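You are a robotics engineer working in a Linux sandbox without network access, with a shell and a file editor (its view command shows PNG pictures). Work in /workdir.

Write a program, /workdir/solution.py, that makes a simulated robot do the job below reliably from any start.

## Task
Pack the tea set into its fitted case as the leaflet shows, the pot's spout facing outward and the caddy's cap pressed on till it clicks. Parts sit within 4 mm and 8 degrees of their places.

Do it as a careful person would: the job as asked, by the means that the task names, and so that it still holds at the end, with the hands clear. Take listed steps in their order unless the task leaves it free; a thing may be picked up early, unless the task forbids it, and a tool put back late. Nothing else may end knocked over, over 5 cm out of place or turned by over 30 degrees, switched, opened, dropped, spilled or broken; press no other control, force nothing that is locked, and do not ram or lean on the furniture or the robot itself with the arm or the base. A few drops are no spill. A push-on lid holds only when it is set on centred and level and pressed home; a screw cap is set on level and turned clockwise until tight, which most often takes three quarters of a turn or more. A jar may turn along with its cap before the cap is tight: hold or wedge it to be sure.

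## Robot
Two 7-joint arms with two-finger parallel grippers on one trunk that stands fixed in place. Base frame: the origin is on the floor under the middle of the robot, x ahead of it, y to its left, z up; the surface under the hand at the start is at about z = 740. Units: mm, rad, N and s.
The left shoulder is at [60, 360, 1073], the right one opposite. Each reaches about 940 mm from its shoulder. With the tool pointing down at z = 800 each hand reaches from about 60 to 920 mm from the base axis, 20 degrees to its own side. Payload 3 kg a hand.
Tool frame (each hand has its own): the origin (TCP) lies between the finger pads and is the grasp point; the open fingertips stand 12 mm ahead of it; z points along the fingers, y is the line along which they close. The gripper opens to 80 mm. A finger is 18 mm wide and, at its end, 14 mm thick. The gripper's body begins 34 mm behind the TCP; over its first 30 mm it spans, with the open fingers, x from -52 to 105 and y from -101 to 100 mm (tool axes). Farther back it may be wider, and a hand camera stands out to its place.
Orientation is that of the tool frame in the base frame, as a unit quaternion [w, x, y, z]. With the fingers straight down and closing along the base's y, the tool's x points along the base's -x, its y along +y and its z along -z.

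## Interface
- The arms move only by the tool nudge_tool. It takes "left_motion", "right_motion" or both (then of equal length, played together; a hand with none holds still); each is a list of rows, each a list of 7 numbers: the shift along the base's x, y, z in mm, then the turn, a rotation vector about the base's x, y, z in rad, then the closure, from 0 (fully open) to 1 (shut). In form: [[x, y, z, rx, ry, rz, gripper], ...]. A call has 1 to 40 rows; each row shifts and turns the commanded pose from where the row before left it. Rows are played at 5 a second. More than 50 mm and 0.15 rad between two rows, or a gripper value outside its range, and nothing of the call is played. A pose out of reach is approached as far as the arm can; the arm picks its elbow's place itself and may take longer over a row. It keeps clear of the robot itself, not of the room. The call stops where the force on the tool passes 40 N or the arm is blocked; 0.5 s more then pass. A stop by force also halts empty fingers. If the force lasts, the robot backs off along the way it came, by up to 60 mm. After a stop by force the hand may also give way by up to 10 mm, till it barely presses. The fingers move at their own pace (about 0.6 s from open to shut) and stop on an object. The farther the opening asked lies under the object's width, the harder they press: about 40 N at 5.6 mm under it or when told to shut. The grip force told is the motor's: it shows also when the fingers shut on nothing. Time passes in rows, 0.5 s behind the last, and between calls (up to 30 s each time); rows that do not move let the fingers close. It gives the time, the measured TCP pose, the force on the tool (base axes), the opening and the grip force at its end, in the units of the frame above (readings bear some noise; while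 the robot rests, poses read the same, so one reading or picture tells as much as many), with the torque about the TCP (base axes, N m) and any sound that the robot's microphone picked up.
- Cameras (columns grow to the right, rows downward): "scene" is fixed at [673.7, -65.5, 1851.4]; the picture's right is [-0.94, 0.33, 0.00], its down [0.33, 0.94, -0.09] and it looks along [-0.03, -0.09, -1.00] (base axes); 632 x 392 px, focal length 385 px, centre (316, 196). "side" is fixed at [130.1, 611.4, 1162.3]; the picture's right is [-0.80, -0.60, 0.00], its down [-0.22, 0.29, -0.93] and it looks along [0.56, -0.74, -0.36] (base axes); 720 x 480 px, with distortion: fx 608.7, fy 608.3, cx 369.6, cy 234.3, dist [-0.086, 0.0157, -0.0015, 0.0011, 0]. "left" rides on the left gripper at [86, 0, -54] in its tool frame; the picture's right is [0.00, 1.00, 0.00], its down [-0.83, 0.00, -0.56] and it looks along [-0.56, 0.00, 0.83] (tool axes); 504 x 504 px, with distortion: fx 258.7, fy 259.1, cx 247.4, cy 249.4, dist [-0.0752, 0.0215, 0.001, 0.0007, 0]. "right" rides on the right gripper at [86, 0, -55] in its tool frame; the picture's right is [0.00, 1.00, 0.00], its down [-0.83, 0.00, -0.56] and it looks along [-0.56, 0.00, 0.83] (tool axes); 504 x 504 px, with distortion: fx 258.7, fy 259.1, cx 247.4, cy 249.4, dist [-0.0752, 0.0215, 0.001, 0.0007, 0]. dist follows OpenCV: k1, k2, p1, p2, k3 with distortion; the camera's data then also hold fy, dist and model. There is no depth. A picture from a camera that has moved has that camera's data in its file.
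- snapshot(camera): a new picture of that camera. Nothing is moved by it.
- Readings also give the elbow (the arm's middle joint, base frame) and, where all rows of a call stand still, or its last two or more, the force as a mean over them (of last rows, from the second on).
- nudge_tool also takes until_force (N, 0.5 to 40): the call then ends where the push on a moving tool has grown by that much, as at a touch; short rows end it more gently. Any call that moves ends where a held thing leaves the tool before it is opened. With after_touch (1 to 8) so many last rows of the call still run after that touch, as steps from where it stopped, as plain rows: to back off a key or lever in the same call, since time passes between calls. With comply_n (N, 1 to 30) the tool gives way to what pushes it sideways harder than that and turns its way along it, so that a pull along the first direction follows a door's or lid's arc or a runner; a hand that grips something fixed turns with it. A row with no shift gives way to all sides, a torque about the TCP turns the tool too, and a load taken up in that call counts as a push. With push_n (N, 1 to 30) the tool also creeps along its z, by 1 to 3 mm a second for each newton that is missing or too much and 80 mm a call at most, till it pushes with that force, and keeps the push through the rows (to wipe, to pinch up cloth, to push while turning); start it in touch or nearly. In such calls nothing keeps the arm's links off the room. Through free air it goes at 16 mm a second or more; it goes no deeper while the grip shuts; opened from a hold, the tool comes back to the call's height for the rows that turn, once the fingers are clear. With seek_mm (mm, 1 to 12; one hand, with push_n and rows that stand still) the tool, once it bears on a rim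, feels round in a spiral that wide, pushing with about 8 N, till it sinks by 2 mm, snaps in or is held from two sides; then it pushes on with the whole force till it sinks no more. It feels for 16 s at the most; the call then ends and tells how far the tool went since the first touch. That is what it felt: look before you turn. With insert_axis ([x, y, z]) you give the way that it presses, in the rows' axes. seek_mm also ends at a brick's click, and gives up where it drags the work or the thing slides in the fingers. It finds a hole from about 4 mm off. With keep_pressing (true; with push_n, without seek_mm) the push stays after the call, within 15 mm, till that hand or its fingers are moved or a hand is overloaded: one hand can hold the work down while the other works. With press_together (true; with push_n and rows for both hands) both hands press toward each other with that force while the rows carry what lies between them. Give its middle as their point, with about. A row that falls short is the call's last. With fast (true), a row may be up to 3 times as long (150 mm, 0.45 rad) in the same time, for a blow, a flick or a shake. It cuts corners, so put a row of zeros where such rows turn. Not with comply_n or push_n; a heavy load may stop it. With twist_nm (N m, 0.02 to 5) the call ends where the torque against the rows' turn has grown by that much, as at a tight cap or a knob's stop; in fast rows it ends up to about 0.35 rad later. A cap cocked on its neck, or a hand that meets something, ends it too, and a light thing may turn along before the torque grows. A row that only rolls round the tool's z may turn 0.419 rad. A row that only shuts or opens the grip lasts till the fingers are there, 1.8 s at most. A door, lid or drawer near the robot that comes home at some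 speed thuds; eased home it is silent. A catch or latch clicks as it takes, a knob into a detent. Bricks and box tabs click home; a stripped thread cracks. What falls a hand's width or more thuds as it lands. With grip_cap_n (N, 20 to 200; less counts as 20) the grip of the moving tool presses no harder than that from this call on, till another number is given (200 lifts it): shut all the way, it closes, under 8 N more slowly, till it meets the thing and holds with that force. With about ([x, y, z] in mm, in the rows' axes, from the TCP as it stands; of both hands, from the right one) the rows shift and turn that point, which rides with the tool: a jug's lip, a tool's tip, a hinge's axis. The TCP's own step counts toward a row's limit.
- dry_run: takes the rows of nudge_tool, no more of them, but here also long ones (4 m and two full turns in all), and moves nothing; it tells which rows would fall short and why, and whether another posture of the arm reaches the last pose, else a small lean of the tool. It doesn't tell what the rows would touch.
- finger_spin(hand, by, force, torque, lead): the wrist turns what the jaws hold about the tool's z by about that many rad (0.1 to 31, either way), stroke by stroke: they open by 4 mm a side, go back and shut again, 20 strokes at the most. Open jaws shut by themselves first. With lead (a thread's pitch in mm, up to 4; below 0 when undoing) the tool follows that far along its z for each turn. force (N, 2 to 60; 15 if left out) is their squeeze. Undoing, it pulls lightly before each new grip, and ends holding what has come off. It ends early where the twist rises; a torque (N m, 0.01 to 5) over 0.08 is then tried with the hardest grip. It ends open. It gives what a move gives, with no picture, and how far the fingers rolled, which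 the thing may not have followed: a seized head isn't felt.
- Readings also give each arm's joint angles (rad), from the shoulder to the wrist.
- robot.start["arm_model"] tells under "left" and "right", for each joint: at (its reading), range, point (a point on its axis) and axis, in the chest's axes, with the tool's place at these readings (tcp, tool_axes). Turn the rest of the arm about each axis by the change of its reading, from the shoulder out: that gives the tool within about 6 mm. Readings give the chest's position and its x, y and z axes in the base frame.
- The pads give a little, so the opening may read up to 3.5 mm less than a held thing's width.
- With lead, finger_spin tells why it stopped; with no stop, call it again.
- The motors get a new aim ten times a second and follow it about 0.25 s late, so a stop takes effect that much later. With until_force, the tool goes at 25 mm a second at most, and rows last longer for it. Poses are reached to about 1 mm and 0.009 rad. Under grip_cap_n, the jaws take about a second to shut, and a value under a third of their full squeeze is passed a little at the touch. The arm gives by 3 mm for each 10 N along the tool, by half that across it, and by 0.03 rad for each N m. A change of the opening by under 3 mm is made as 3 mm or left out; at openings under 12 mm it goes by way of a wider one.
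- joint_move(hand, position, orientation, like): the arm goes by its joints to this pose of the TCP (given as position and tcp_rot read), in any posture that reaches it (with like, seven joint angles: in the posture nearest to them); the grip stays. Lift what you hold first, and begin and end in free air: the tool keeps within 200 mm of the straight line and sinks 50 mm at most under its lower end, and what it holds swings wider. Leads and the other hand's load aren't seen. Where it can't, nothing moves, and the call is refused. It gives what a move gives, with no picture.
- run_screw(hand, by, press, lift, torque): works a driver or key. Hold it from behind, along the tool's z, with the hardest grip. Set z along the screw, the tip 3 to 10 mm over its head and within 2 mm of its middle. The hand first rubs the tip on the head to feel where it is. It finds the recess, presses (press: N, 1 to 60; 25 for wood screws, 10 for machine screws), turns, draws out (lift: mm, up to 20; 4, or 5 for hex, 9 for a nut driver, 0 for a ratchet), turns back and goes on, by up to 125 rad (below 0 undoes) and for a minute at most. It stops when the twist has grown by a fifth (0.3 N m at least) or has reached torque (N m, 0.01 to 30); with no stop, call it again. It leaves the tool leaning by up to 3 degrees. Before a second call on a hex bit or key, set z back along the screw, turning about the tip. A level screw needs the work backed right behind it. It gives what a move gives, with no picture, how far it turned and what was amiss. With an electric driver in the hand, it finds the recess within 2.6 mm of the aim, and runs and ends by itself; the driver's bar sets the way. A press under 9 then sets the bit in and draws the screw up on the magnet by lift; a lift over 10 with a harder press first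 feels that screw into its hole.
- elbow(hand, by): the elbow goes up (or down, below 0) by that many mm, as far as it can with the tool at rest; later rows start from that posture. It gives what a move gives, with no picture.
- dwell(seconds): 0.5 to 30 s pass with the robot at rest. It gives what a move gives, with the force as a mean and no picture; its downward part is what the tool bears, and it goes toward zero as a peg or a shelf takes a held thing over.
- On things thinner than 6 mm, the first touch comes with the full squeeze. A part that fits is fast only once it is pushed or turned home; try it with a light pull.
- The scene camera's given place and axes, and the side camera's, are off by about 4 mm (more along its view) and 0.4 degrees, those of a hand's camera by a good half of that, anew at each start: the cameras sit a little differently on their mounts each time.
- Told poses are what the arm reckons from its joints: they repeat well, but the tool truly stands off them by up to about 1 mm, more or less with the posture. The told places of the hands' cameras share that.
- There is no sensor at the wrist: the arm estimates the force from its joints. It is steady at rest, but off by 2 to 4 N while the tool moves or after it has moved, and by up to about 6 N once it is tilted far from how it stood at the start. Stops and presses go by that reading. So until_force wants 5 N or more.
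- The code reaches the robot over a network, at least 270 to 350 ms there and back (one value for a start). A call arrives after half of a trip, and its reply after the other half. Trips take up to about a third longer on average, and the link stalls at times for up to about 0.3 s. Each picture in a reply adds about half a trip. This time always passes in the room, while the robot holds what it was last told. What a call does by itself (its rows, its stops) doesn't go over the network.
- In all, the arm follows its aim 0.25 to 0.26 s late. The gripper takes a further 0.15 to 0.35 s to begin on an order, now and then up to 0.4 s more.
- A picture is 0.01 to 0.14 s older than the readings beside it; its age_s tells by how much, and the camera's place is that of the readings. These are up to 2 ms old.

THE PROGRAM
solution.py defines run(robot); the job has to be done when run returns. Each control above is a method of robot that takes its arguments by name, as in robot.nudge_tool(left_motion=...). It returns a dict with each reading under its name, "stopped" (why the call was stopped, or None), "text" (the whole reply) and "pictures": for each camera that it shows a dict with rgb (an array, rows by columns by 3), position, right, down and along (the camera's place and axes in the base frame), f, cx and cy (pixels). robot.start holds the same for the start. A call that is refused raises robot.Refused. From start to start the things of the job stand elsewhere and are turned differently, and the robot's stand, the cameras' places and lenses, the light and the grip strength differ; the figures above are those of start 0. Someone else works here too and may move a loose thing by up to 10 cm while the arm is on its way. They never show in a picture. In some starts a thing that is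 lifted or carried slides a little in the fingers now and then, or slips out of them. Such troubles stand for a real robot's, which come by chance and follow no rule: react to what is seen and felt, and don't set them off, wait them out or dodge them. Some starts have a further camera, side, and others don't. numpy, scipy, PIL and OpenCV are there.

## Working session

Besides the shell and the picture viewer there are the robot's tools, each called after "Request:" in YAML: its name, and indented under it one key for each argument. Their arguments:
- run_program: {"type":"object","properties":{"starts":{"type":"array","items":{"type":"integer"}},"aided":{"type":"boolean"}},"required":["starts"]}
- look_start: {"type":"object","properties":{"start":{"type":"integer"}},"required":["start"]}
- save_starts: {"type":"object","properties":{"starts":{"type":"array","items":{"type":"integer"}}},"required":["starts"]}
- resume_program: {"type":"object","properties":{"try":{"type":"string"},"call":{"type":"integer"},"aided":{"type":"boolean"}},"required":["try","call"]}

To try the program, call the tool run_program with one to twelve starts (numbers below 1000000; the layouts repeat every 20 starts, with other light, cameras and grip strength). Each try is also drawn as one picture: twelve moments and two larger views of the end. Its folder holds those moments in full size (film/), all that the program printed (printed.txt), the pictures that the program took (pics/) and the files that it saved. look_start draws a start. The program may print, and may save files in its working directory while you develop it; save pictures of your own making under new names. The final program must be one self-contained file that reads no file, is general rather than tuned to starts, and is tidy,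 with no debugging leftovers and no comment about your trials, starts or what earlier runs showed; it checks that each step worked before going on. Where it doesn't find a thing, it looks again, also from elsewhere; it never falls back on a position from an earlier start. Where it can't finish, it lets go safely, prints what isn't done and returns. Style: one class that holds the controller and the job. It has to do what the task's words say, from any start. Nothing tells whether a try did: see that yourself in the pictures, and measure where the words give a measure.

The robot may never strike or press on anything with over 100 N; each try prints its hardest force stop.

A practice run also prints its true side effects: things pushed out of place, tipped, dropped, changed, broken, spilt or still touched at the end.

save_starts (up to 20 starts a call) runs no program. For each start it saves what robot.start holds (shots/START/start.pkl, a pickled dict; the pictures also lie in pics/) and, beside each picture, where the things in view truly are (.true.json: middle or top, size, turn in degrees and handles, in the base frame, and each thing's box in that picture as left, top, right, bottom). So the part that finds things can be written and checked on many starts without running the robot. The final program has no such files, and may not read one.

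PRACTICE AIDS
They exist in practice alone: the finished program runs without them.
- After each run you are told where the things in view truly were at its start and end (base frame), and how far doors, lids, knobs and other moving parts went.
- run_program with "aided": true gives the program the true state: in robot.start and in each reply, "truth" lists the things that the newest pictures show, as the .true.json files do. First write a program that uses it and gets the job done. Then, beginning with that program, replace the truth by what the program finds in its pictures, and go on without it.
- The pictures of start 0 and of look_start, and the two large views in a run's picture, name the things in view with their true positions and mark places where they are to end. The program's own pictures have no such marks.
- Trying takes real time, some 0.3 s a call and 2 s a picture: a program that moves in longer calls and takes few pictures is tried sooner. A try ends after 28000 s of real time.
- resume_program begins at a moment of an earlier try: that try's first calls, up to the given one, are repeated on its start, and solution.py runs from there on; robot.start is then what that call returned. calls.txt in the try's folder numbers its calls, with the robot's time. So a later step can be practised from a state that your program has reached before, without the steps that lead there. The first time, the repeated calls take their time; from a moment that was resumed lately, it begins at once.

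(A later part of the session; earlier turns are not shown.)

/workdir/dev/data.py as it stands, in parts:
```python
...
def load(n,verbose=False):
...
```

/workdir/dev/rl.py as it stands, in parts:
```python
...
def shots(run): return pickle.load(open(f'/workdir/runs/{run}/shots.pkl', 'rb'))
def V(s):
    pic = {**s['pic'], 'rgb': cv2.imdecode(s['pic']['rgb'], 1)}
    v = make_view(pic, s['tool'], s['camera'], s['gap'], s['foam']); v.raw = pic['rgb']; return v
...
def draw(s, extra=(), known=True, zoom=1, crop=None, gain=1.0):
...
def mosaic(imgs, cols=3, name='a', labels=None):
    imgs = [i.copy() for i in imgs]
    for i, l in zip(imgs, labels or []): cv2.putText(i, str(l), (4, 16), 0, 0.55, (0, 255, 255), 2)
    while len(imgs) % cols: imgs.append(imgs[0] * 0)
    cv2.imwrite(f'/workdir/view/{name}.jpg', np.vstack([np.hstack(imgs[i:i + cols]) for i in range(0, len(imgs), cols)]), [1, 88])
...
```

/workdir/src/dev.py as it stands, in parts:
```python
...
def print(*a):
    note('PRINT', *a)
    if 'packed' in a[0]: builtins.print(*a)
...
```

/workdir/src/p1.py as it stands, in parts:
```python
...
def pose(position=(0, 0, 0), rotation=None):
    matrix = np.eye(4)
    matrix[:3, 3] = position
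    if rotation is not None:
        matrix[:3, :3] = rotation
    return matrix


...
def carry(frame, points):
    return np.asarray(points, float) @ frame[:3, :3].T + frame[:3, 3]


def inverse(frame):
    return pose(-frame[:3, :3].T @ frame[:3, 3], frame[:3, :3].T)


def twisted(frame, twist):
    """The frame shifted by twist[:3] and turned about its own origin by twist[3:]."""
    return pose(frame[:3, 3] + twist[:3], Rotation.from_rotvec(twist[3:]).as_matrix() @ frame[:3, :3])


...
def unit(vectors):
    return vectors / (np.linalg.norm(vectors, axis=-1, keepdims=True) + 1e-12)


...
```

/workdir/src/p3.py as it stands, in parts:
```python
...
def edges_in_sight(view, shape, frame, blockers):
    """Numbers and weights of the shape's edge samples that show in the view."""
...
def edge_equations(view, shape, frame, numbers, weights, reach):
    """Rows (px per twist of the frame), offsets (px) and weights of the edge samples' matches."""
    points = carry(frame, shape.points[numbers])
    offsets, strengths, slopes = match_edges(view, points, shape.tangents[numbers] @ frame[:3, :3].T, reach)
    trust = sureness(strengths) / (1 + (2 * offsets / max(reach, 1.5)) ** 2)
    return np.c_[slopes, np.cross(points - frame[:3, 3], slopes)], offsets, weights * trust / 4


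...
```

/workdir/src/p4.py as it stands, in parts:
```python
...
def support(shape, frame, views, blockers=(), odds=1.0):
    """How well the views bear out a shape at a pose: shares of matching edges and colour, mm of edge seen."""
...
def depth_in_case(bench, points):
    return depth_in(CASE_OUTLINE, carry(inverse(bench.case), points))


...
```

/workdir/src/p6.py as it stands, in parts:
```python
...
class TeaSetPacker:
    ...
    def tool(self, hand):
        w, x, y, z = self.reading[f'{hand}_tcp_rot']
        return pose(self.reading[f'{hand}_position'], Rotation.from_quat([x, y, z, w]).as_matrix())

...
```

```bash
cd /workdir && cat > dev/lineup.py <<'EOF'
exec(open('/workdir/dev/rl.py').read())
import glob, collections
np.set_printoptions(precision=2, suppress=True, linewidth=200)
OPT = {'fixed': (5, 5, 0.1, 1e-4, 1e-4, 2.5), 'z': (5, 5, 2, 1e-4, 1e-4, 2.5), '6': (5, 5, 2, 0.3, 0.3, 2.5)}
R = collections.defaultdict(list)
for d in sorted(sum((glob.glob(f'/workdir/runs/{p}_start*') for p in sys.argv[1:]), [])):
    S = shots(d.split('/')[-1]); c0 = S[35]['bench']['case'][:3, 3]
    nominal = pose((np.round((c0[0] - 23) / 50) * 50 + 23, np.round(c0[1] / 50) * 50, 787)); done = set()
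    for i, s in enumerate(S[:-1]):
        n = s['packed']
        if not s['load'] or n in done or n > 16 or STEPS[n].kind != s['load'][0] or n == 6 or not S[i - 1]['load']: continue
        kind = s['load'][0]; st = STEPS[n]
        while st.onto is not None: st = STEPS[st.onto]
        grip = S[i + 1]['load'][1] if S[i + 1]['load'] else s['load'][1]
        frame = s['tool'] @ grip; m = carry(frame, SHAPES[kind].middle * Z)
        if np.linalg.norm((m - carry(nominal, st.frame[:3, 3]))[:2]) > 6: continue
        done.add(n); v = V(s)
        T = min((t for t in s['truth'] if t['name'].endswith(kind)), key=lambda t: np.linalg.norm(m - t['centre']))
        true = np.array(T['centre']) - carry(nominal, st.frame[:3, 3])
        blockers = [(SHAPES[k], f) for k, f in s['parts']] + [(SHAPES[kind], frame)]; out = []
        for name, spread in OPT.items():
            case = fit(CASE, s['bench']['case'], [v], spread, (5, 4, 2, 1.5), blockers)
            e = m - carry(case, st.frame[:3, 3]) - true
            out.append(e @ s['tool'][:3, :3] * [1, 1, -1])
        R[kind].append(out)
for k, a in R.items():
    a = np.array(a); print('%-8s' % k, len(a), *['| %s %s %s' % (n, a[:, j].mean(0), a[:, j].std(0)) for j, n in enumerate(OPT)])
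EOF
python3 dev/lineup.py 013 016
```

```text
caddy    12 | fixed [-0.46  0.22 -0.17] [0.34 0.28 0.49] | z [-0.47  0.23 -0.19] [0.35 0.25 0.53] | 6 [-0.41  0.2  -0.08] [0.36 0.26 0.54]
jug      12 | fixed [ 1.21 -0.02  0.59] [0.34 0.28 0.27] | z [ 1.23 -0.03  0.63] [0.31 0.29 0.29] | 6 [ 1.24 -0.02  0.67] [0.32 0.29 0.28]
pot      12 | fixed [ 1.19 -0.07  0.12] [0.31 0.31 0.29] | z [ 1.17 -0.08  0.06] [0.3  0.31 0.31] | 6 [ 1.19 -0.08  0.01] [0.28 0.31 0.26]
sieve    12 | fixed [0.35 0.04 0.25] [0.36 0.35 0.29] | z [0.37 0.02 0.33] [0.36 0.34 0.26] | 6 [0.38 0.06 0.26] [0.36 0.34 0.26]
infuser  12 | fixed [ 0.49 -0.05  0.44] [0.28 0.3  0.36] | z [ 0.49 -0.08  0.36] [0.28 0.29 0.33] | 6 [ 0.5  -0.06  0.37] [0.29 0.29 0.37]
lid      12 | fixed [ 0.61 -0.23  0.57] [0.37 0.35 0.29] | z [ 0.62 -0.21  0.6 ] [0.36 0.36 0.27] | 6 [ 0.63 -0.19  0.58] [0.37 0.36 0.24]
cup      48 | fixed [ 0.19 -0.05  0.18] [0.35 0.64 0.36] | z [ 0.18 -0.08  0.18] [0.35 0.64 0.3 ] | 6 [ 0.2  -0.08  0.17] [0.36 0.64 0.31]
saucer   46 | fixed [-0.12  0.02 -0.  ] [0.51 0.31 0.32] | z [-0.12  0.02 -0.03] [0.5  0.31 0.32] | 6 [-0.12 -0.03 -0.03] [0.5  0.31 0.32]
tongs    11 | fixed [0.32 0.45 0.68] [1.01 0.38 0.42] | z [0.36 0.41 0.86] [0.99 0.35 0.38] | 6 [0.39 0.41 0.77] [1.02 0.35 0.39]
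brush    11 | fixed [0.99 0.41 0.14] [1.26 0.49 0.62] | z [1.02 0.43 0.24] [1.27 0.48 0.57] | 6 [0.98 0.42 0.03] [1.3  0.49 0.59]
```

```bash
cd /workdir && cat > /tmp/t.py <<'EOF'
exec(open('/workdir/dev/rl.py').read())
ims = []
for run, kind in (('016_start8', 'pot'), ('016_start17', 'jug')):
    S = shots(run)
    ii = [i for i, s in enumerate(S) if s['load'] and s['load'][0] == kind]
    s = S[ii[1]]; f = s['tool'] @ s['load'][1]
    c = carry(f, SHAPES[kind].middle)
    ims.append(draw(s, zoom=2.6, known=False, extra=[(kind, f)], crop=(c, 135), gain=1.5))
mosaic(ims, 2)
EOF
python3 /tmp/t.py
```

```text
(no output)
```

View /workdir/view/a.jpg

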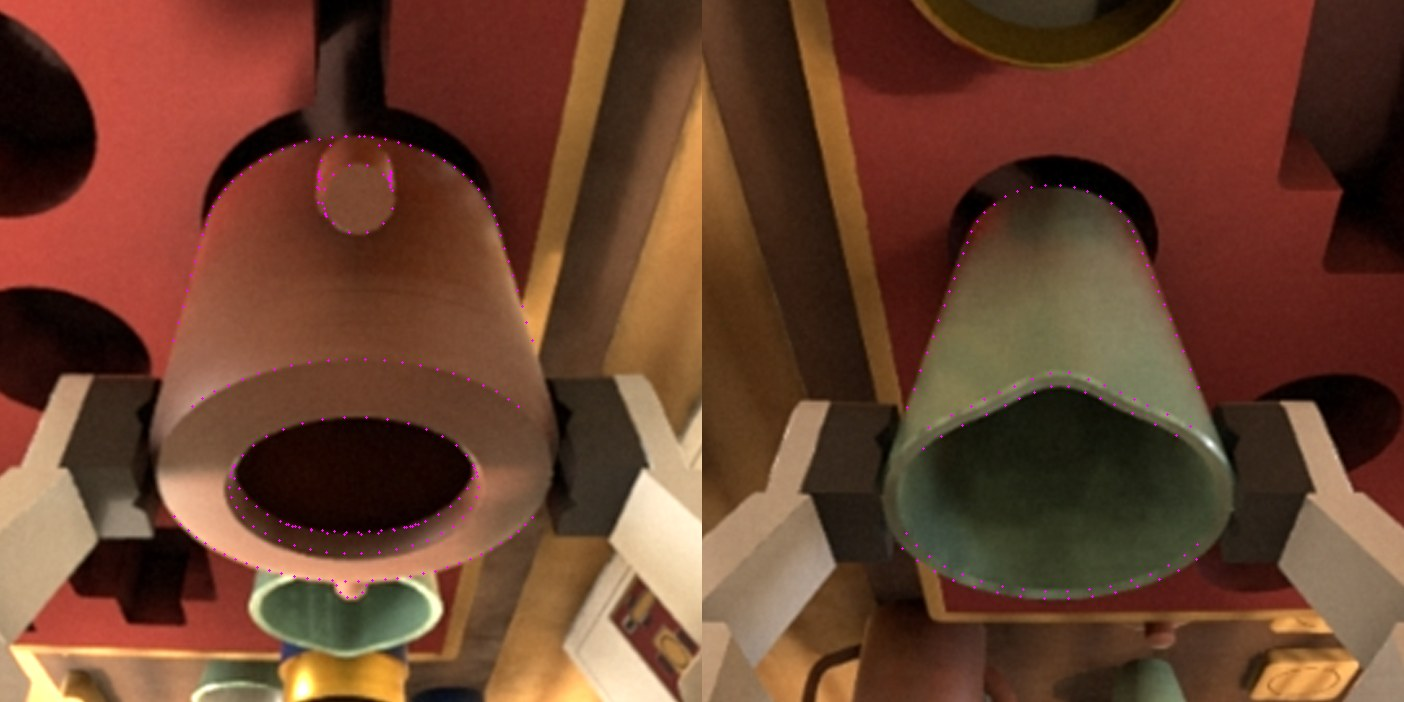

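```bash
cd /workdir && python3 - <<'EOF'
s = open('dev/lineup.py').read()
a = s.index("        for name, spread in OPT"); b = s.index("        R[kind]")
s = s[:a] + '''        case = fit(CASE, s['bench']['case'], [v], OPT['fixed'], (5, 4, 2, 1.5), blockers); A = s['tool'][:3, :3] * [1, 1, -1]
        j = max(k for k in range(i) if not S[k]['load']); p = S[j]; pm = carry(p['tool'] @ S[j + 1]['load'][1], SHAPES[kind].middle * Z)
        pT = min((t for t in p['truth'] if t['name'].endswith(kind)), key=lambda t: np.linalg.norm(pm - t['centre']))
        out = [(m - T['centre']) @ A, (carry(case, st.frame[:3, 3]) - carry(nominal, st.frame[:3, 3])) @ A, (pm - pT['centre']) @ (p['tool'][:3, :3] * [1, 1, -1])]
        kind += s['hand'][0]
''' + s[b:]
s = s.replace("for j, n in enumerate(OPT)", "for j, n in enumerate(['part', 'pocket', 'pick'])")
open('dev/lineup2.py', 'w').write(s)
EOF
python3 dev/lineup2.py 013 016
```

```text
caddyr   12 | part [-0.4   0.16  0.09] [0.73 0.53 1.24] | pocket [ 0.06 -0.06  0.26] [0.76 0.61 1.29] | pick [-0.4  -0.18 -0.18] [0.7  0.64 1.37]
jugr     12 | part [ 1.24 -0.    0.67] [0.83 0.76 1.43] | pocket [0.03 0.02 0.08] [0.72 0.57 1.4 ] | pick [0.63 0.32 0.67] [0.76 1.03 1.37]
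potl     12 | part [0.94 0.07 0.36] [0.66 0.37 1.22] | pocket [-0.25  0.14  0.24] [0.67 0.48 1.21] | pick [ 0.37 -0.26  0.13] [0.64 0.65 1.12]
siever   12 | part [0.42 0.2  0.24] [1.06 0.72 1.3 ] | pocket [ 0.08  0.16 -0.01] [0.84 0.71 1.34] | pick [0.69 0.48 0.51] [0.91 0.62 1.36]
infuserl 11 | part [ 0.37 -0.01  0.49] [0.45 0.65 1.1 ] | pocket [-0.15  0.1   0.07] [0.6  0.52 1.17] | pick [-0.02  0.04  0.4 ] [0.62 1.   1.1 ]
lidl     11 | part [ 0.41 -0.14  0.88] [0.65 0.32 1.16] | pocket [-0.16  0.07  0.32] [0.61 0.43 1.11] | pick [ 0.56 -0.51  1.04] [0.53 0.77 1.06]
cupl     24 | part [-0.15 -0.14  0.38] [0.64 0.6  1.18] | pocket [-0.32  0.37  0.12] [0.58 0.46 1.13] | pick [-0.18 -0.44  0.14] [0.75 0.83 1.12]
cupr     24 | part [0.27 0.25 0.13] [0.8  0.71 1.51] | pocket [ 0.06 -0.17  0.03] [0.8  0.64 1.23] | pick [0.52 0.25 0.09] [0.75 0.79 1.29]
saucerr  24 | part [-0.17  0.55 -0.03] [1.21 0.77 1.42] | pocket [-0.06  0.46 -0.07] [1.23 0.71 1.33] | pick [-0.05  0.59  0.03] [1.06 0.97 1.31]
saucerl  22 | part [-0.62 -0.    0.3 ] [0.54 0.71 1.06] | pocket [-0.5   0.06  0.36] [0.44 0.67 1.14] | pick [-0.62 -0.02  0.35] [0.49 0.69 1.08]
tongsr   10 | part [0.14 0.39 0.8 ] [1.07 0.59 1.41] | pocket [-0.09 -0.1   0.06] [0.47 0.67 1.31] | pick [0.24 0.2  1.03] [0.96 1.03 1.28]
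brushr   11 | part [0.88 0.17 0.01] [1.87 0.65 0.98] | pocket [-0.11 -0.25 -0.13] [0.74 0.78 1.28] | pick [0.13 0.42 0.83] [0.52 0.68 1.3 ]
infuserr 1 | part [-0.33  0.55  2.13] [0. 0. 0.] | pocket [-0.54  0.04  1.4 ] [0. 0. 0.] | pick [-0.46  0.58  1.93] [0. 0. 0.]
lidr     1 | part [ 0.21  0.06 -0.36] [0. 0. 0.] | pocket [-0.86  0.44 -1.02] [0. 0. 0.] | pick [ 0.15  1.29 -0.28] [0. 0. 0.]
tongsl   1 | part [1.31 0.29 0.55] [0. 0. 0.] | pocket [0.07 0.23 0.46] [0. 0. 0.] | pick [ 0.39 -1.09  1.55] [0. 0. 0.]
```

```bash
cd /workdir && cat > dev/refit.py <<'EOF'
exec(open('/workdir/dev/rl.py').read())
import glob, collections, re
np.set_printoptions(precision=2, suppress=True, linewidth=200)
PROF = {'pot': [(0,0),(26,0),(29.3,4),(29.4,45),(27.6,51.6),(17.4,52),(17.3,49),(26,44)],
 'jug': [(0,0),(17.9,0),(23.2,43.5),(25,58),(22.7,58),(21.2,43.5),(16.5,4.5),(0,4.5)],
 'caddy': [(0,0),(22,0),(22,48),(21.2,50.5),(19,60),(18.2,60),(19.5,43),(0,43)],
 'sieve': [(0,0),(15,0),(21.5,13),(27,13),(27,22),(22.4,22),(19.6,12),(14.2,1.2),(0,1.2)],
 'infuser': [(0,0),(15.3,0),(16.3,29.5),(20.5,29.5),(20.5,38.3),(16.8,38.3),(14.2,2),(0,2)],
 'lid': [(0,0),(14.5,0),(14.5,7),(21,7),(21,9),(5.6,12.6),(6.4,22.4),(3.8,23.7),(0,24.2)]}
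def basis(kind, pts):
    P = np.array(PROF[kind], float); r = np.linalg.norm(pts[:, :2], axis=1); az = np.degrees(np.arctan2(pts[:, 1], pts[:, 0]))
    lip = np.clip(1 - np.abs(az) / 30, 0, 1) ** 1.5 * np.clip((pts[:, 2] - 43.5) / 14.5, 0, 1) * (kind == 'jug')
    q = np.c_[r - 4.3 * lip, pts[:, 2]]; a, d = P[:-1], P[1:] - P[:-1]
    t = np.clip(np.einsum('nkj,kj->nk', q[:, None] - a, d) / (d * d).sum(1), 0, 1); dist = np.linalg.norm(a + t[..., None] * d - q[:, None], axis=2)
    k = dist.argmin(1); n = np.arange(len(q)); on = dist[n, k] < 0.5; t = t[n, k]
    B = np.zeros((len(q), 2 * len(P) + 4, 3)); rad = unit(pts * [1, 1, 0])
    for j, w in ((k, 1 - t), (k + 1, t)):
        B[n, 2 * j] += (w * on)[:, None] * rad; B[n, 2 * j + 1] += (w * on)[:, None] * Z
    if kind == 'jug': B[:, -4] = lip[:, None] * rad; B[:, -3] = lip[:, None] * Z
    if kind == 'pot':
        for j, m in ((-4, pts[:, 0] > 0), (-2, pts[:, 0] < 0)): B[m & ~on, j] = X; B[m & ~on, j + 1] = Z
    return B
data = collections.defaultdict(list)
for d in sorted(sum((glob.glob(f'/workdir/runs/{p}_start*') for p in sys.argv[1:]), [])):
    S = shots(d.split('/')[-1]); c0 = S[35]['bench']['case'][:3, 3]
    nominal = pose((np.round((c0[0] - 23) / 50) * 50 + 23, np.round(c0[1] / 50) * 50, 787)); cnt = collections.Counter()
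    for i, s in enumerate(S[:-1]):
        n = s['packed']
        if n > 5 or i < 26: continue
        kind = STEPS[n].kind
        if s['load'] and s['load'][0] == kind and S[i + 1]['load']:
            frame = s['tool'] @ S[i + 1]['load'][1]
            if depth_in_case(B(s), [frame[:3, 3]])[0] < 0 or cnt[kind] > 1: continue
            cnt[kind] += 1; v = V(s)
            case = fit(CASE, s['bench']['case'], [v], (5, 5, 2, 0.3, 0.3, 2.5), (5, 4, 2, 1.5), [(SHAPES[k], f) for k, f in s['parts']] + [(SHAPES[kind], frame)])
            T = [t for t in s['truth'] if t['name'].endswith(kind)][0]
            true = carry(case @ inverse(nominal), T['centre']); sig = (0.4, 0.4, 0.4, 0.6, 0.6, 5)
        elif not s['load']:
            ps = [f for k, f in S[i + 1]['parts'] if k == kind]; v = V(s)
            T = [t for t in s['truth'] if t['name'].endswith(kind)]
            if not ps or not T or T[0]['tilt'] > 0 or depth_in_case(B(s), [ps[0][:3, 3]])[0] > 0: continue
            frame = ps[0]; true = np.array(T[0]['centre']); sig = (1, 1, 1.4, 0.2, 0.2, 5)
            if np.linalg.norm(v.camera[:3, 3] - true) > 240: continue
        else: continue
        if support(SHAPES[kind], frame, [v]).edges > 0.6: data[kind].append((v, frame, true, sig, bool(s['load'])))
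MID = dict(pot=26, jug=29, caddy=30, sieve=11, infuser=19, lid=12)
for kind, L in data.items():
    sh = SHAPES[kind]; Bs = basis(kind, sh.points); K = Bs.shape[1]; x = np.zeros(K); frames = [f for _, f, *_ in L]
    sights = [edges_in_sight(v, sh, f, ()) for v, f, *_ in L]
    for it, reach in enumerate((3, 3, 2, 2, 1.5, 1.5, 1.5, 1.5)):
        moved = Record(**{**vars(sh), 'points': sh.points + np.einsum('k,nkj->nj', x, Bs)})
        H = np.eye(K) / 0.5 ** 2; g = -x / 0.5 ** 2; loc = []
        for (v, _, true, sig, held), f, (n, w) in zip(L, frames, sights):
            rows, off, tr = edge_equations(v, moved, f, n, w, reach); tr = tr * 0.3
            J = np.einsum('nkj,nj->nk', Bs[n] @ f[:3, :3].T, rows[:, :3])
            Pm = np.eye(6); arm = f[:3, 2] * MID[kind]; Pm[:3, 3:] = -np.array([[0, -arm[2], arm[1]], [arm[2], 0, -arm[0]], [-arm[1], arm[0], 0]])
            e = np.r_[true - f[:3, 3] - arm, np.cross(f[:3, 2], Z)]; W = np.diag(1 / np.r_[sig[:3], np.radians(sig[3:])] ** 2)
            A = rows.T @ (rows * tr[:, None]) + Pm.T @ W @ Pm; b = rows.T @ (off * tr) + Pm.T @ W @ e; C = rows.T @ (J * tr[:, None])
            H += J.T @ (J * tr[:, None]) - C.T @ np.linalg.solve(A, C); g += J.T @ (off * tr) - C.T @ np.linalg.solve(A, b); loc.append((A, b, C))
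        dx = np.linalg.solve(H, g); x += dx
        frames = [twisted(f, np.linalg.solve(A, b - C @ dx)) for f, (A, b, C) in zip(frames, loc)]
    print(kind, len(L), ' '.join('(%.1f,%.1f)' % tuple(p) for p in np.array(PROF[kind]) + x[:-4].reshape(-1, 2)), x[-4:])
    for h in (True, False): print('   resid', h, np.mean([(carry(f, MID[kind] * Z) - t) @ v.tool[:3, :3] for (v, _, t, _, held), f in zip(L, frames) if held == h], 0))
EOF
python3 dev/refit.py 013 016; python3 -c "
import json
for t in json.load(open('shots/0/pics/000_scene.true.json')) if 0 else []: pass
exec(open('dev/rl.py').read())
print({t['name'].split()[-1]: t['size'] for t in shots('016_start8')[30]['truth']})"
```

```text
caddy 33 (-0.0,0.0) (22.0,1.1) (22.0,48.2) (21.1,50.5) (18.4,60.1) (18.5,60.1) (19.9,44.8) (0.0,43.0) [0. 0. 0. 0.]
   resid True [-0.04  0.12 -0.18]
   resid False [-0.24 -0.06  0.36]
jug 49 (-0.0,0.0) (18.8,0.6) (23.4,43.5) (25.3,57.9) (22.5,57.9) (21.0,43.5) (17.3,5.2) (0.0,4.5) [-0.08  0.09  0.    0.  ]
   resid True [ 0.03  0.13 -0.05]
   resid False [-0.19  0.07  0.02]
pot 83 (0.0,0.0) (26.0,-0.0) (29.7,3.0) (29.6,45.4) (27.6,51.3) (17.8,52.3) (17.4,48.2) (25.7,43.7) [ 0.18 -0.31 -0.03 -0.28]
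   resid True [ 0.19 -0.04  0.04]
   resid False [-0.14 -0.05  0.15]
sieve 38 (0.0,-0.0) (15.1,-0.1) (21.5,13.0) (27.0,13.0) (27.2,22.2) (22.4,22.2) (19.5,12.3) (14.3,1.3) (0.0,1.2) [0. 0. 0. 0.]
   resid True [-0.06  0.11 -0.02]
   resid False [ 0.14  0.21 -0.08]
infuser 41 (-0.0,0.0) (16.3,1.2) (16.9,29.5) (20.4,30.0) (20.7,38.3) (16.8,38.3) (13.4,1.6) (-0.0,2.0) [0. 0. 0. 0.]
   resid True [-0.01 -0.05 -0.03]
   resid False [-0.13 -0.01 -0.09]
lid 43 (0.0,-0.0) (14.8,-0.2) (14.5,7.0) (20.8,6.4) (21.2,9.1) (5.9,12.9) (6.6,22.6) (3.8,23.7) (0.0,24.2) [0. 0. 0. 0.]
   resid True [ 0.04 -0.05  0.03]
   resid False [-0.24 -0.12 -0.24]
{'pot': [106.0, 59.0, 52.0], 'infuser': [41.0, 41.0, 38.0], 'lid': [42.0, 42.0, 24.0], 'jug': [50.0, 50.0, 58.0], 'sieve': [54.0, 54.0, 22.0], 'caddy': [44.0, 44.0, 60.0], 'cup': [50.0, 50.0, 36.0], 'saucer': [50.0, 50.0, 8.0], 'tongs': [120.0, 16.0, 15.0], 'brush': [110.0, 14.0, 15.0]}
```

```bash
cd /workdir && ls && wc -l src/* && cat build.sh && cat src/p1* src/p2*
```

```text
build.sh
dev
pics
runs
shots
solution.py
src
src_010
start0
view
   95 src/dev.py
  173 src/p1.py
  146 src/p2.py
  200 src/p3.py
  339 src/p4.py
  259 src/p5.py
  638 src/p6.py
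 1850 total
#!/bin/sh
# build.sh [dev [STRESS [RUN CALL]]]
cd /workdir; cat src/p[1-6].py > solution.py
if [ "$1" = dev ]; then
  cat src/dev.py >> solution.py
  echo "STOP = ${STOP:-999}; STRESS = ${2:-0}; STRESS_KINDS = '${KINDS:-caddy jug pot sieve infuser lid cap cup saucer tongs brush}'.split()" >> solution.py
  [ -n "$3" ] && python3 -c "
import pickle; print('RESUME_CALL = $4; RESUME =', repr(pickle.load(open('/workdir/runs/$3/states.pkl','rb'))[$4]))" >> solution.py
fi
python3 -c "import solution" && rm -f log.txt; wc -l solution.py
"""Packs the tea set into its fitted case in the order of the leaflet.

Lengths are in mm and poses are 4 x 4 matrices in the base frame. The parts and the case are found by
fitting their shapes to the edges in the hand cameras' pictures.
"""
from functools import cache
from itertools import islice, product
from types import SimpleNamespace as Record

import cv2
import numpy as np
from scipy.spatial import cKDTree
from scipy.spatial.transform import Rotation

X, Y, Z = np.eye(3)


# ---------------------------------------------------------------- poses

def pose(position=(0, 0, 0), rotation=None):
    matrix = np.eye(4)
    matrix[:3, 3] = position
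    if rotation is not None:
        matrix[:3, :3] = rotation
    return matrix


def turn(axis, degrees):
    return Rotation.from_rotvec(np.radians(degrees) * np.asarray(axis, float)).as_matrix()


def carry(frame, points):
    return np.asarray(points, float) @ frame[:3, :3].T + frame[:3, 3]


def inverse(frame):
    return pose(-frame[:3, :3].T @ frame[:3, 3], frame[:3, :3].T)


def twisted(frame, twist):
    """The frame shifted by twist[:3] and turned about its own origin by twist[3:]."""
    return pose(frame[:3, 3] + twist[:3], Rotation.from_rotvec(twist[3:]).as_matrix() @ frame[:3, :3])


def raised(frame, height):
    return pose(height * Z) @ frame


def twist_between(start, end):
    return np.r_[end[:3, 3] - start[:3, 3], Rotation.from_matrix(end[:3, :3] @ start[:3, :3].T).as_rotvec()]


def unit(vectors):
    return vectors / (np.linalg.norm(vectors, axis=-1, keepdims=True) + 1e-12)


def angle_between(a, b):
    return np.degrees(np.arccos(np.clip(unit(a) @ unit(b), -1, 1)))


# ---------------------------------------------------------------- shapes

def ring(radius, count=40):
    angles = np.arange(count) * 2 * np.pi / count
    return radius * np.c_[np.cos(angles), np.sin(angles)]


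def oblong(half_x, half_y):
    return np.array([(1, 1), (-1, 1), (-1, -1), (1, -1)]) * np.array([half_x, half_y], float)


def rounded(half_x, half_y, radius):
    arc = np.radians([0, 22.5, 45, 67.5, 90])
    return np.vstack([np.array([sx * (half_x - radius), sy * (half_y - radius)])
                      + radius * np.c_[np.cos(arc + k * np.pi / 2), np.sin(arc + k * np.pi / 2)]
                      for k, (sx, sy) in enumerate([(1, 1), (-1, 1), (-1, -1), (1, -1)])])


def stack(levels):
    """Rings and paints from (outline, height, paint of the band that follows)."""
    return (np.array([np.c_[outline, np.full(len(outline), z)] for outline, z, _ in levels]),
            [paint for _, _, paint in levels[:-1]])


def lathe(profile):
    return stack([(ring(r), z, paint) for r, z, paint in profile])


def bar(sections):
    """A bar along x from (x, cross-section in y and z, paint of the stretch that follows)."""
    ends = [(x, 0 * outline + outline.mean(0), paint) for x, outline, paint in (sections[0], sections[-1])]
    rings, paints = stack([(outline, x, paint) for x, outline, paint in ends[:1] + sections + ends[1:]])
    return np.roll(rings, 1, 2), paints


def tube(path, paint):
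    """A round tube in the xz plane from (x, z, radius)."""
    path = np.array(path, float)
    centres = np.c_[path[:, 0], np.zeros(len(path)), path[:, 1]]
    across = np.cross(unit(np.gradient(centres, axis=0)), Y)
    circle = ring(1, 12)
    rings = centres[:, None] + path[:, 2, None, None] * (circle[:, :1] * Y + circle[:, 1:] * across[:, None])
    ends = np.repeat(centres[[0, -1], None], 12, 1)
    return np.concatenate([ends[:1], rings, ends[1:]]), [paint] * (len(path) + 1)


def subdivide(starts, ends, step):
    """Points along segments, with their directions, lengths and segment numbers."""
    lengths = np.linalg.norm(ends - starts, axis=1)
    counts = np.ceil(lengths / step - 0.01).astype(int)
    owner = np.repeat(np.arange(len(starts)), counts)
    share = (np.arange(len(owner)) - (np.cumsum(counts) - counts)[owner] + 0.5) / counts[owner]
    points = starts[owner] + share[:, None] * (ends - starts)[owner]
    return points, unit(ends - starts)[owner], lengths[owner] / counts[owner], owner


def solid(*pieces):
    """Triangles, surface samples and edge samples of lofted pieces."""
    triangles, edges, skin = [], [], []
    for rings, paints in pieces:
        after = np.roll(rings, -1, 1)
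        a, b, c, d = rings[:-1], after[:-1], after[1:], rings[1:]
        areas = np.cross(c - a, d - b) / 2
        normals = unit(areas)
        paints = np.repeat(np.array(paints)[:, None], rings.shape[1], 1)
        triangles += [np.stack(corners, 2).reshape(-1, 3, 3) for corners in ((a, b, c), (a, c, d))]
        for start, end, one, other, painted in (
                (rings[1:-1], after[1:-1], normals[:-1], normals[1:], paints[:-1] != paints[1:]),
                (a, d, np.roll(normals, 1, 1), normals, np.zeros(paints.shape, bool))):
            points, tangents, lengths, owner = subdivide(start.reshape(-1, 3), end.reshape(-1, 3), 4.0)
            one, other = one.reshape(-1, 3)[owner], other.reshape(-1, 3)[owner]
            crease = np.sum(one * other, 1) < np.cos(np.radians(50))
            edges.append((points, tangents, lengths, one, other, np.maximum(painted.ravel()[owner], 0.4 * crease)))
        near, _, _, face = subdivide(a.reshape(-1, 3), d.reshape(-1, 3), 4.0)
        far = near + (b - a + c - d).reshape(-1, 3)[face] / 2
        points, _, _, row = subdivide(near, far, 4.0)
        skin.append((points, normals.reshape(-1, 3)[face][row], paints.ravel()[face][row]))
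    triangles = np.concatenate(triangles)
    facing = np.cross(triangles[:, 1] - triangles[:, 0], triangles[:, 2] - triangles[:, 0])
    keep = np.linalg.norm(facing, axis=1) > 1e-6
    shape = Record(triangles=triangles[keep], facing=facing[keep])
    shape.points, shape.tangents, shape.lengths, shape.one, shape.other, shape.marked = map(np.concatenate, zip(*edges))
    shape.skin, shape.normals, shape.paints = map(np.concatenate, zip(*skin))
    shape.tree = cKDTree(shape.skin)
    shape.corners = np.unique(shape.triangles.reshape(-1, 3).round(2), axis=0)
    shape.middle = (shape.corners.min(0) + shape.corners.max(0)) / 2
    shape.radius = np.linalg.norm(shape.corners - shape.middle, axis=1).max()
    return shape


def hidden(shape, eye, points):
    """Which points the shape hides from the eye (all in the shape's frame)."""
    corners = shape.triangles - eye
    depth = np.einsum('ij,ij->i', corners[:, 0], shape.facing)
    corners, facing, depth = corners[depth < 0], shape.facing[depth < 0], depth[depth < 0]
    rays = points - eye
    inside = (rays * (1 - 1.0 / np.linalg.norm(rays, axis=1, keepdims=True))) @ facing.T < depth
    for k in range(3):
        inside &= rays @ np.cross(corners[:, k], corners[:, (k + 1) % 3]).T <= 0
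    return inside.any(1)


def outline(shape, eye):
    """Numbers and weights of the edge samples that show from the eye (in the shape's frame)."""
    rays = eye - shape.points
    one, other = np.einsum('ij,ij->i', rays, shape.one) > 0, np.einsum('ij,ij->i', rays, shape.other) > 0
    weights = np.where(one != other, 1.0, shape.marked * one)
    shown = np.flatnonzero(weights)
    shown = shown[~hidden(shape, eye, shape.points[shown] + 0.3 * unit(shape.one[shown] + shape.other[shown]))]
    spans = np.linalg.norm(np.cross(shape.tangents[shown], unit(rays[shown])), axis=1) * shape.lengths[shown]
    return shown, weights[shown] * spans


# ---------------------------------------------------------------- the tea set

TABLE_HEIGHT = 740.0
TRAY_THICKNESS = 9.0
CASE_HEIGHT = 38.0
CASE_TOP = TABLE_HEIGHT + TRAY_THICKNESS + CASE_HEIGHT


def jug_shape():
    lip = 4.3 * np.clip(1 - np.abs((np.arange(40) * 9 + 180) % 360 - 180) / 30, 0, 1)[:, None] ** 1.5 * ring(1)
    return solid(stack([(ring(0), 0, 'green'), (ring(17.9), 0, 'green'), (ring(23.2), 43.5, 'green'),
                        (ring(25) + lip, 58, 'green'), (ring(22.7) + lip, 58, 'green'), (ring(21.2), 43.5, 'green'),
                        (ring(16.5), 4.5, 'shade'), (ring(0), 4.5, 'shade')]))


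def tongs_shape():
    arm = [(-60, 1.35, 1.35), (-46.5, 2.15, 2.15), (-12, 5.1, 1.5), (45, 6.3, 1.6), (60, 4.5, 1.5)]
    shape = solid(*[bar([(x, oblong(half, 7.5) + (side * y, 7.5), 'cane') for x, y, half in arm]) for side in (-1, 1)])
    sides = np.where(shape.normals[:, 1] * shape.skin[:, 1] < 0, 'cleft', 'brass')
    shape.paints = np.where(np.abs(shape.normals[:, 1]) > 0.5, sides, 'cane')
    return shape


def brush_shape():
    sections = [(-55, 5.5, 6, 'bamboo'), (-52, 7, 7.5, 'bamboo'), (16, 7, 7.5, 'bamboo'), (18, 6.4, 6.4, 'brass'),
                (25.3, 6.4, 6.4, 'bristle'), (54.5, 6.2, 6.2, 'bristle')]
    return solid(bar([(x, rounded(wide, high, 2.6) + (0, 7.5), paint) for x, wide, high, paint in sections]))


SHAPES = {
    'pot': solid(
        lathe([(0, 0, 'clay'), (26, 0, 'clay'), (29.3, 4, 'clay'), (29.4, 45, 'clay'), (27.6, 51.6, 'clay'),
               (17.4, 52, 'clay'), (17.3, 49, 'shade'), (26, 44, 'shade'), (0, 4, 'shade')]),
        tube([(28, 23.5, 5.3), (35, 25.5, 5.1), (40.5, 31.5, 4.6), (43, 40.5, 4.2), (49, 49.7, 3.6)], 'clay'),
        tube([(x, z, 2.9) for x, z in [(-28, 44), (-40, 46), (-46.3, 43), (-49.7, 35.5), (-48.5, 24.8), (-40, 16.3),
                                       (-28, 14.8)]], 'clay')),
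    'jug': jug_shape(),
    'caddy': solid(lathe([(0, 0, 'blue'), (22, 0, 'blue'), (22, 48, 'brass'), (21.2, 50.5, 'brass'),
                          (19, 60, 'brass'), (18.2, 60, 'shade'), (19.5, 43, 'shade'), (0, 43, 'shade')])),
    'cap': solid(lathe([(0, 13, 'blue'), (20, 13, 'blue'), (21, 0, 'blue'), (22.3, 0, 'blue'), (22.3, 13.6, 'blue'),
                        (21.3, 15.2, 'blue'), (0, 15.2, 'blue')])),
    'sieve': solid(lathe([(0, 0, 'steel'), (15, 0, 'steel'), (21.5, 13, 'bamboo'), (27, 13, 'bamboo'),
                          (27, 22, 'bamboo'), (22.4, 22, 'bamboo'), (19.6, 12, 'steel'), (14.2, 1.2, 'steel'),
                          (0, 1.2, 'steel')])),
    'infuser': solid(lathe([(0, 0, 'steel'), (15.3, 0, 'steel'), (16.3, 29.5, 'steel'), (20.5, 29.5, 'steel'),
                            (20.5, 38.3, 'steel'), (16.8, 38.3, 'steel'), (14.2, 2, 'steel'), (0, 2, 'steel')])),
    'lid': solid(lathe([(0, 0, 'clay'), (14.5, 0, 'clay'), (14.5, 7, 'clay'), (21, 7, 'clay'), (21, 9, 'clay'),
                        (5.6, 12.6, 'clay'), (6.4, 22.4, 'clay'), (3.8, 23.7, 'clay'), (0, 24.2, 'clay')])),
    'cup': solid(lathe([(0, 0, 'green'), (14.5, 0, 'green'), (25, 36, 'glaze'), (23.8, 36, 'glaze'),
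                        (14.7, 2.5, 'glaze'), (0, 2.5, 'glaze')])),
    'saucer': solid(
        stack([(rounded(0, 0, 0), 0, 'bamboo'), (rounded(25, 25, 6.5), 0, 'bamboo'),
               (rounded(25, 25, 6.5), 8, 'bamboo'), (rounded(0, 0, 0), 8, 'bamboo')]),
        lathe([(19.1, 7.9, 'bamboo'), (19.1, 8.1, 'bamboo'), (17.5, 8.1, 'bamboo'), (17.5, 7.9, 'bamboo')])),
    'tongs': tongs_shape(),
    'brush': brush_shape(),
}

ROUND = 360


def traits(hold, reach, rests, symmetry=ROUND, azimuths=range(0, 360, 15), lookalikes=((0, 180),)):
    """What the finder and the hands need to know of a kind of part.

    hold: the height at which the pads take it; reach: how far the fingertips pass that point;
    rests: the tilts at which it lies still; symmetry: how many turns about its z leave it as it was;
    azimuths: the sides from which it can be taken; lookalikes: (yaw, roll) of poses that look much the same.
    """
    return Record(hold=hold, reach=reach, rests=rests, symmetry=symmetry, azimuths=azimuths, lookalikes=lookalikes)


ACROSS_SPOUT = [side + off for side in (0, 180) for off in (0, -15, 15, -30, 30)]
KINDS = {
    'cup': traits(36, 6.5, (0, 74, 180)),
    'jug': traits(57, 9, (0, 83, 180), 1, ACROSS_SPOUT, [(yaw, 0) for yaw in range(20, 360, 20)] + [(0, 180)]),
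    'lid': traits(20, 5, (0, 137)),
    'pot': traits(41, 6, (0, 90, -90, 180), 1, ACROSS_SPOUT, [(180, 0), (0, 180), (180, 180)]),
    'cap': traits(8, 5, (0, 180)),
    'caddy': traits(43, 7, (0, 90, 180)),
    'saucer': traits(5, 2, (0,), 4, (0, 90, 180, 270), ()),
    'sieve': traits(18, 3.5, (0, 180)),
    'brush': traits(12, 3, (0,), 1, (0, 180), [(180, 0)]),
    'infuser': traits(34.5, 3.5, (0, 82, 180)),
    'tongs': traits(12, 3, (0,), 1, (0, 180), [(180, 0)]),
}

# The case's frame lies in the middle of the foam's top, the pot's pocket at +x and +y.
CASE_OUTLINE = oblong(102, 150)
FOAM_OUTLINE = oblong(97.1, 145.1)
POCKETS = [ring(30.5) + (52, 75), oblong(6.5, 56) + (52, 76), ring(22.5) + (52, -28), ring(22.9) + (52, -100),
           ring(23.5) + (-19.2, 102), ring(23.5) + (-19.2, 36),
           oblong(26, 26) + (-19.2, -68), oblong(11.9, 48) + (-19.2, -68),
           oblong(9, 61) + (-76.2, 68), oblong(18, 15) + (-76.2, 68),
           oblong(8, 56) + (-76.2, -70), oblong(18, 15) + (-76.2, -70)]
TRAY_OUTLINE = oblong(128.5, 418)
LEAFLET_OUTLINE = oblong(155, 210)
LEAFLET_SLOPE = 60


def step(kind, place, seat, depth, yaw=0, onto=None):
    """A part's place in the case's frame: x and y, the height of its foot and how deep it is let in.

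    A part that goes onto another is placed from that one's foot; onto is that one's number in STEPS.
    """
    return Record(kind=kind, frame=pose((*place, seat), turn(Z, yaw)), depth=depth, onto=onto)


STEPS = [step('caddy', (52, -100), -28, 28), step('jug', (52, -28), -28, 28, -90), step('pot', (52, 75), -28, 28, 90),
         step('sieve', (0, 0), 45, 13, onto=1), step('infuser', (0, 0), 22.3, 29.5, onto=2),
         step('lid', (0, 0), 31, 7, onto=4), step('cap', (0, 0), 48, 12, onto=0),
         step('cup', (-19.2, 102), -28, 28), step('cup', (-19.2, 36), -28, 28),
         step('cup', (0, 0), 9.7, 26.3, onto=7), step('cup', (0, 0), 9.7, 26.3, onto=8),
         *[step('saucer', (-19.2, -68), -depth, depth) for depth in (28, 20, 12, 4)],
         step('tongs', (-76.2, 68), -12, 12, -90), step('brush', (-76.2, -70), -12, 12, -90)]


def depth_in(polygon, points):
    """How far the points lie inside a convex, anticlockwise polygon (below 0: outside)."""
    inward = unit(np.roll(polygon, -1, 0) - polygon)[:, ::-1] * [-1, 1]
    return (points[:, :2] @ inward.T - np.sum(polygon * inward, 1)).min(1)


def depth_in_pockets(points):
    return np.max([depth_in(pocket, points) for pocket in POCKETS], 0)


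def plate(border, holes, paint, step):
    """A flat, level shape with holes."""
    corners = [np.c_[polygon, np.zeros(len(polygon))] for polygon in [border] + holes]
    points, tangents, lengths, _ = subdivide(np.vstack(corners), np.vstack([np.roll(c, -1, 0) for c in corners]), 4.0)
    skin = np.array(list(product(*[np.arange(-half + 1, half, step) for half in border[0]], [0.0])))
    for hole in holes:
        keep = depth_in(hole, points) < 0.5
        points, tangents, lengths, skin = points[keep], tangents[keep], lengths[keep], skin[depth_in(hole, skin) < 0]
    up = np.tile(Z, (len(points), 1))
    return Record(triangles=np.zeros((0, 3, 3)), facing=np.zeros((0, 3)), points=points, tangents=tangents,
                  lengths=lengths, one=up, other=up, marked=np.ones(len(points)), skin=skin,
                  normals=np.tile(Z, (len(skin), 1)), paints=np.full(len(skin), paint), corners=corners[0],
                  middle=np.zeros(3), radius=np.linalg.norm(border[0]))


CASE = plate(FOAM_OUTLINE, POCKETS, 'foam', 4.0)
TRAY = plate(TRAY_OUTLINE, [], 'tray', 7.0)
LEAFLET = plate(LEAFLET_OUTLINE, [], 'paper', 10.0)
```

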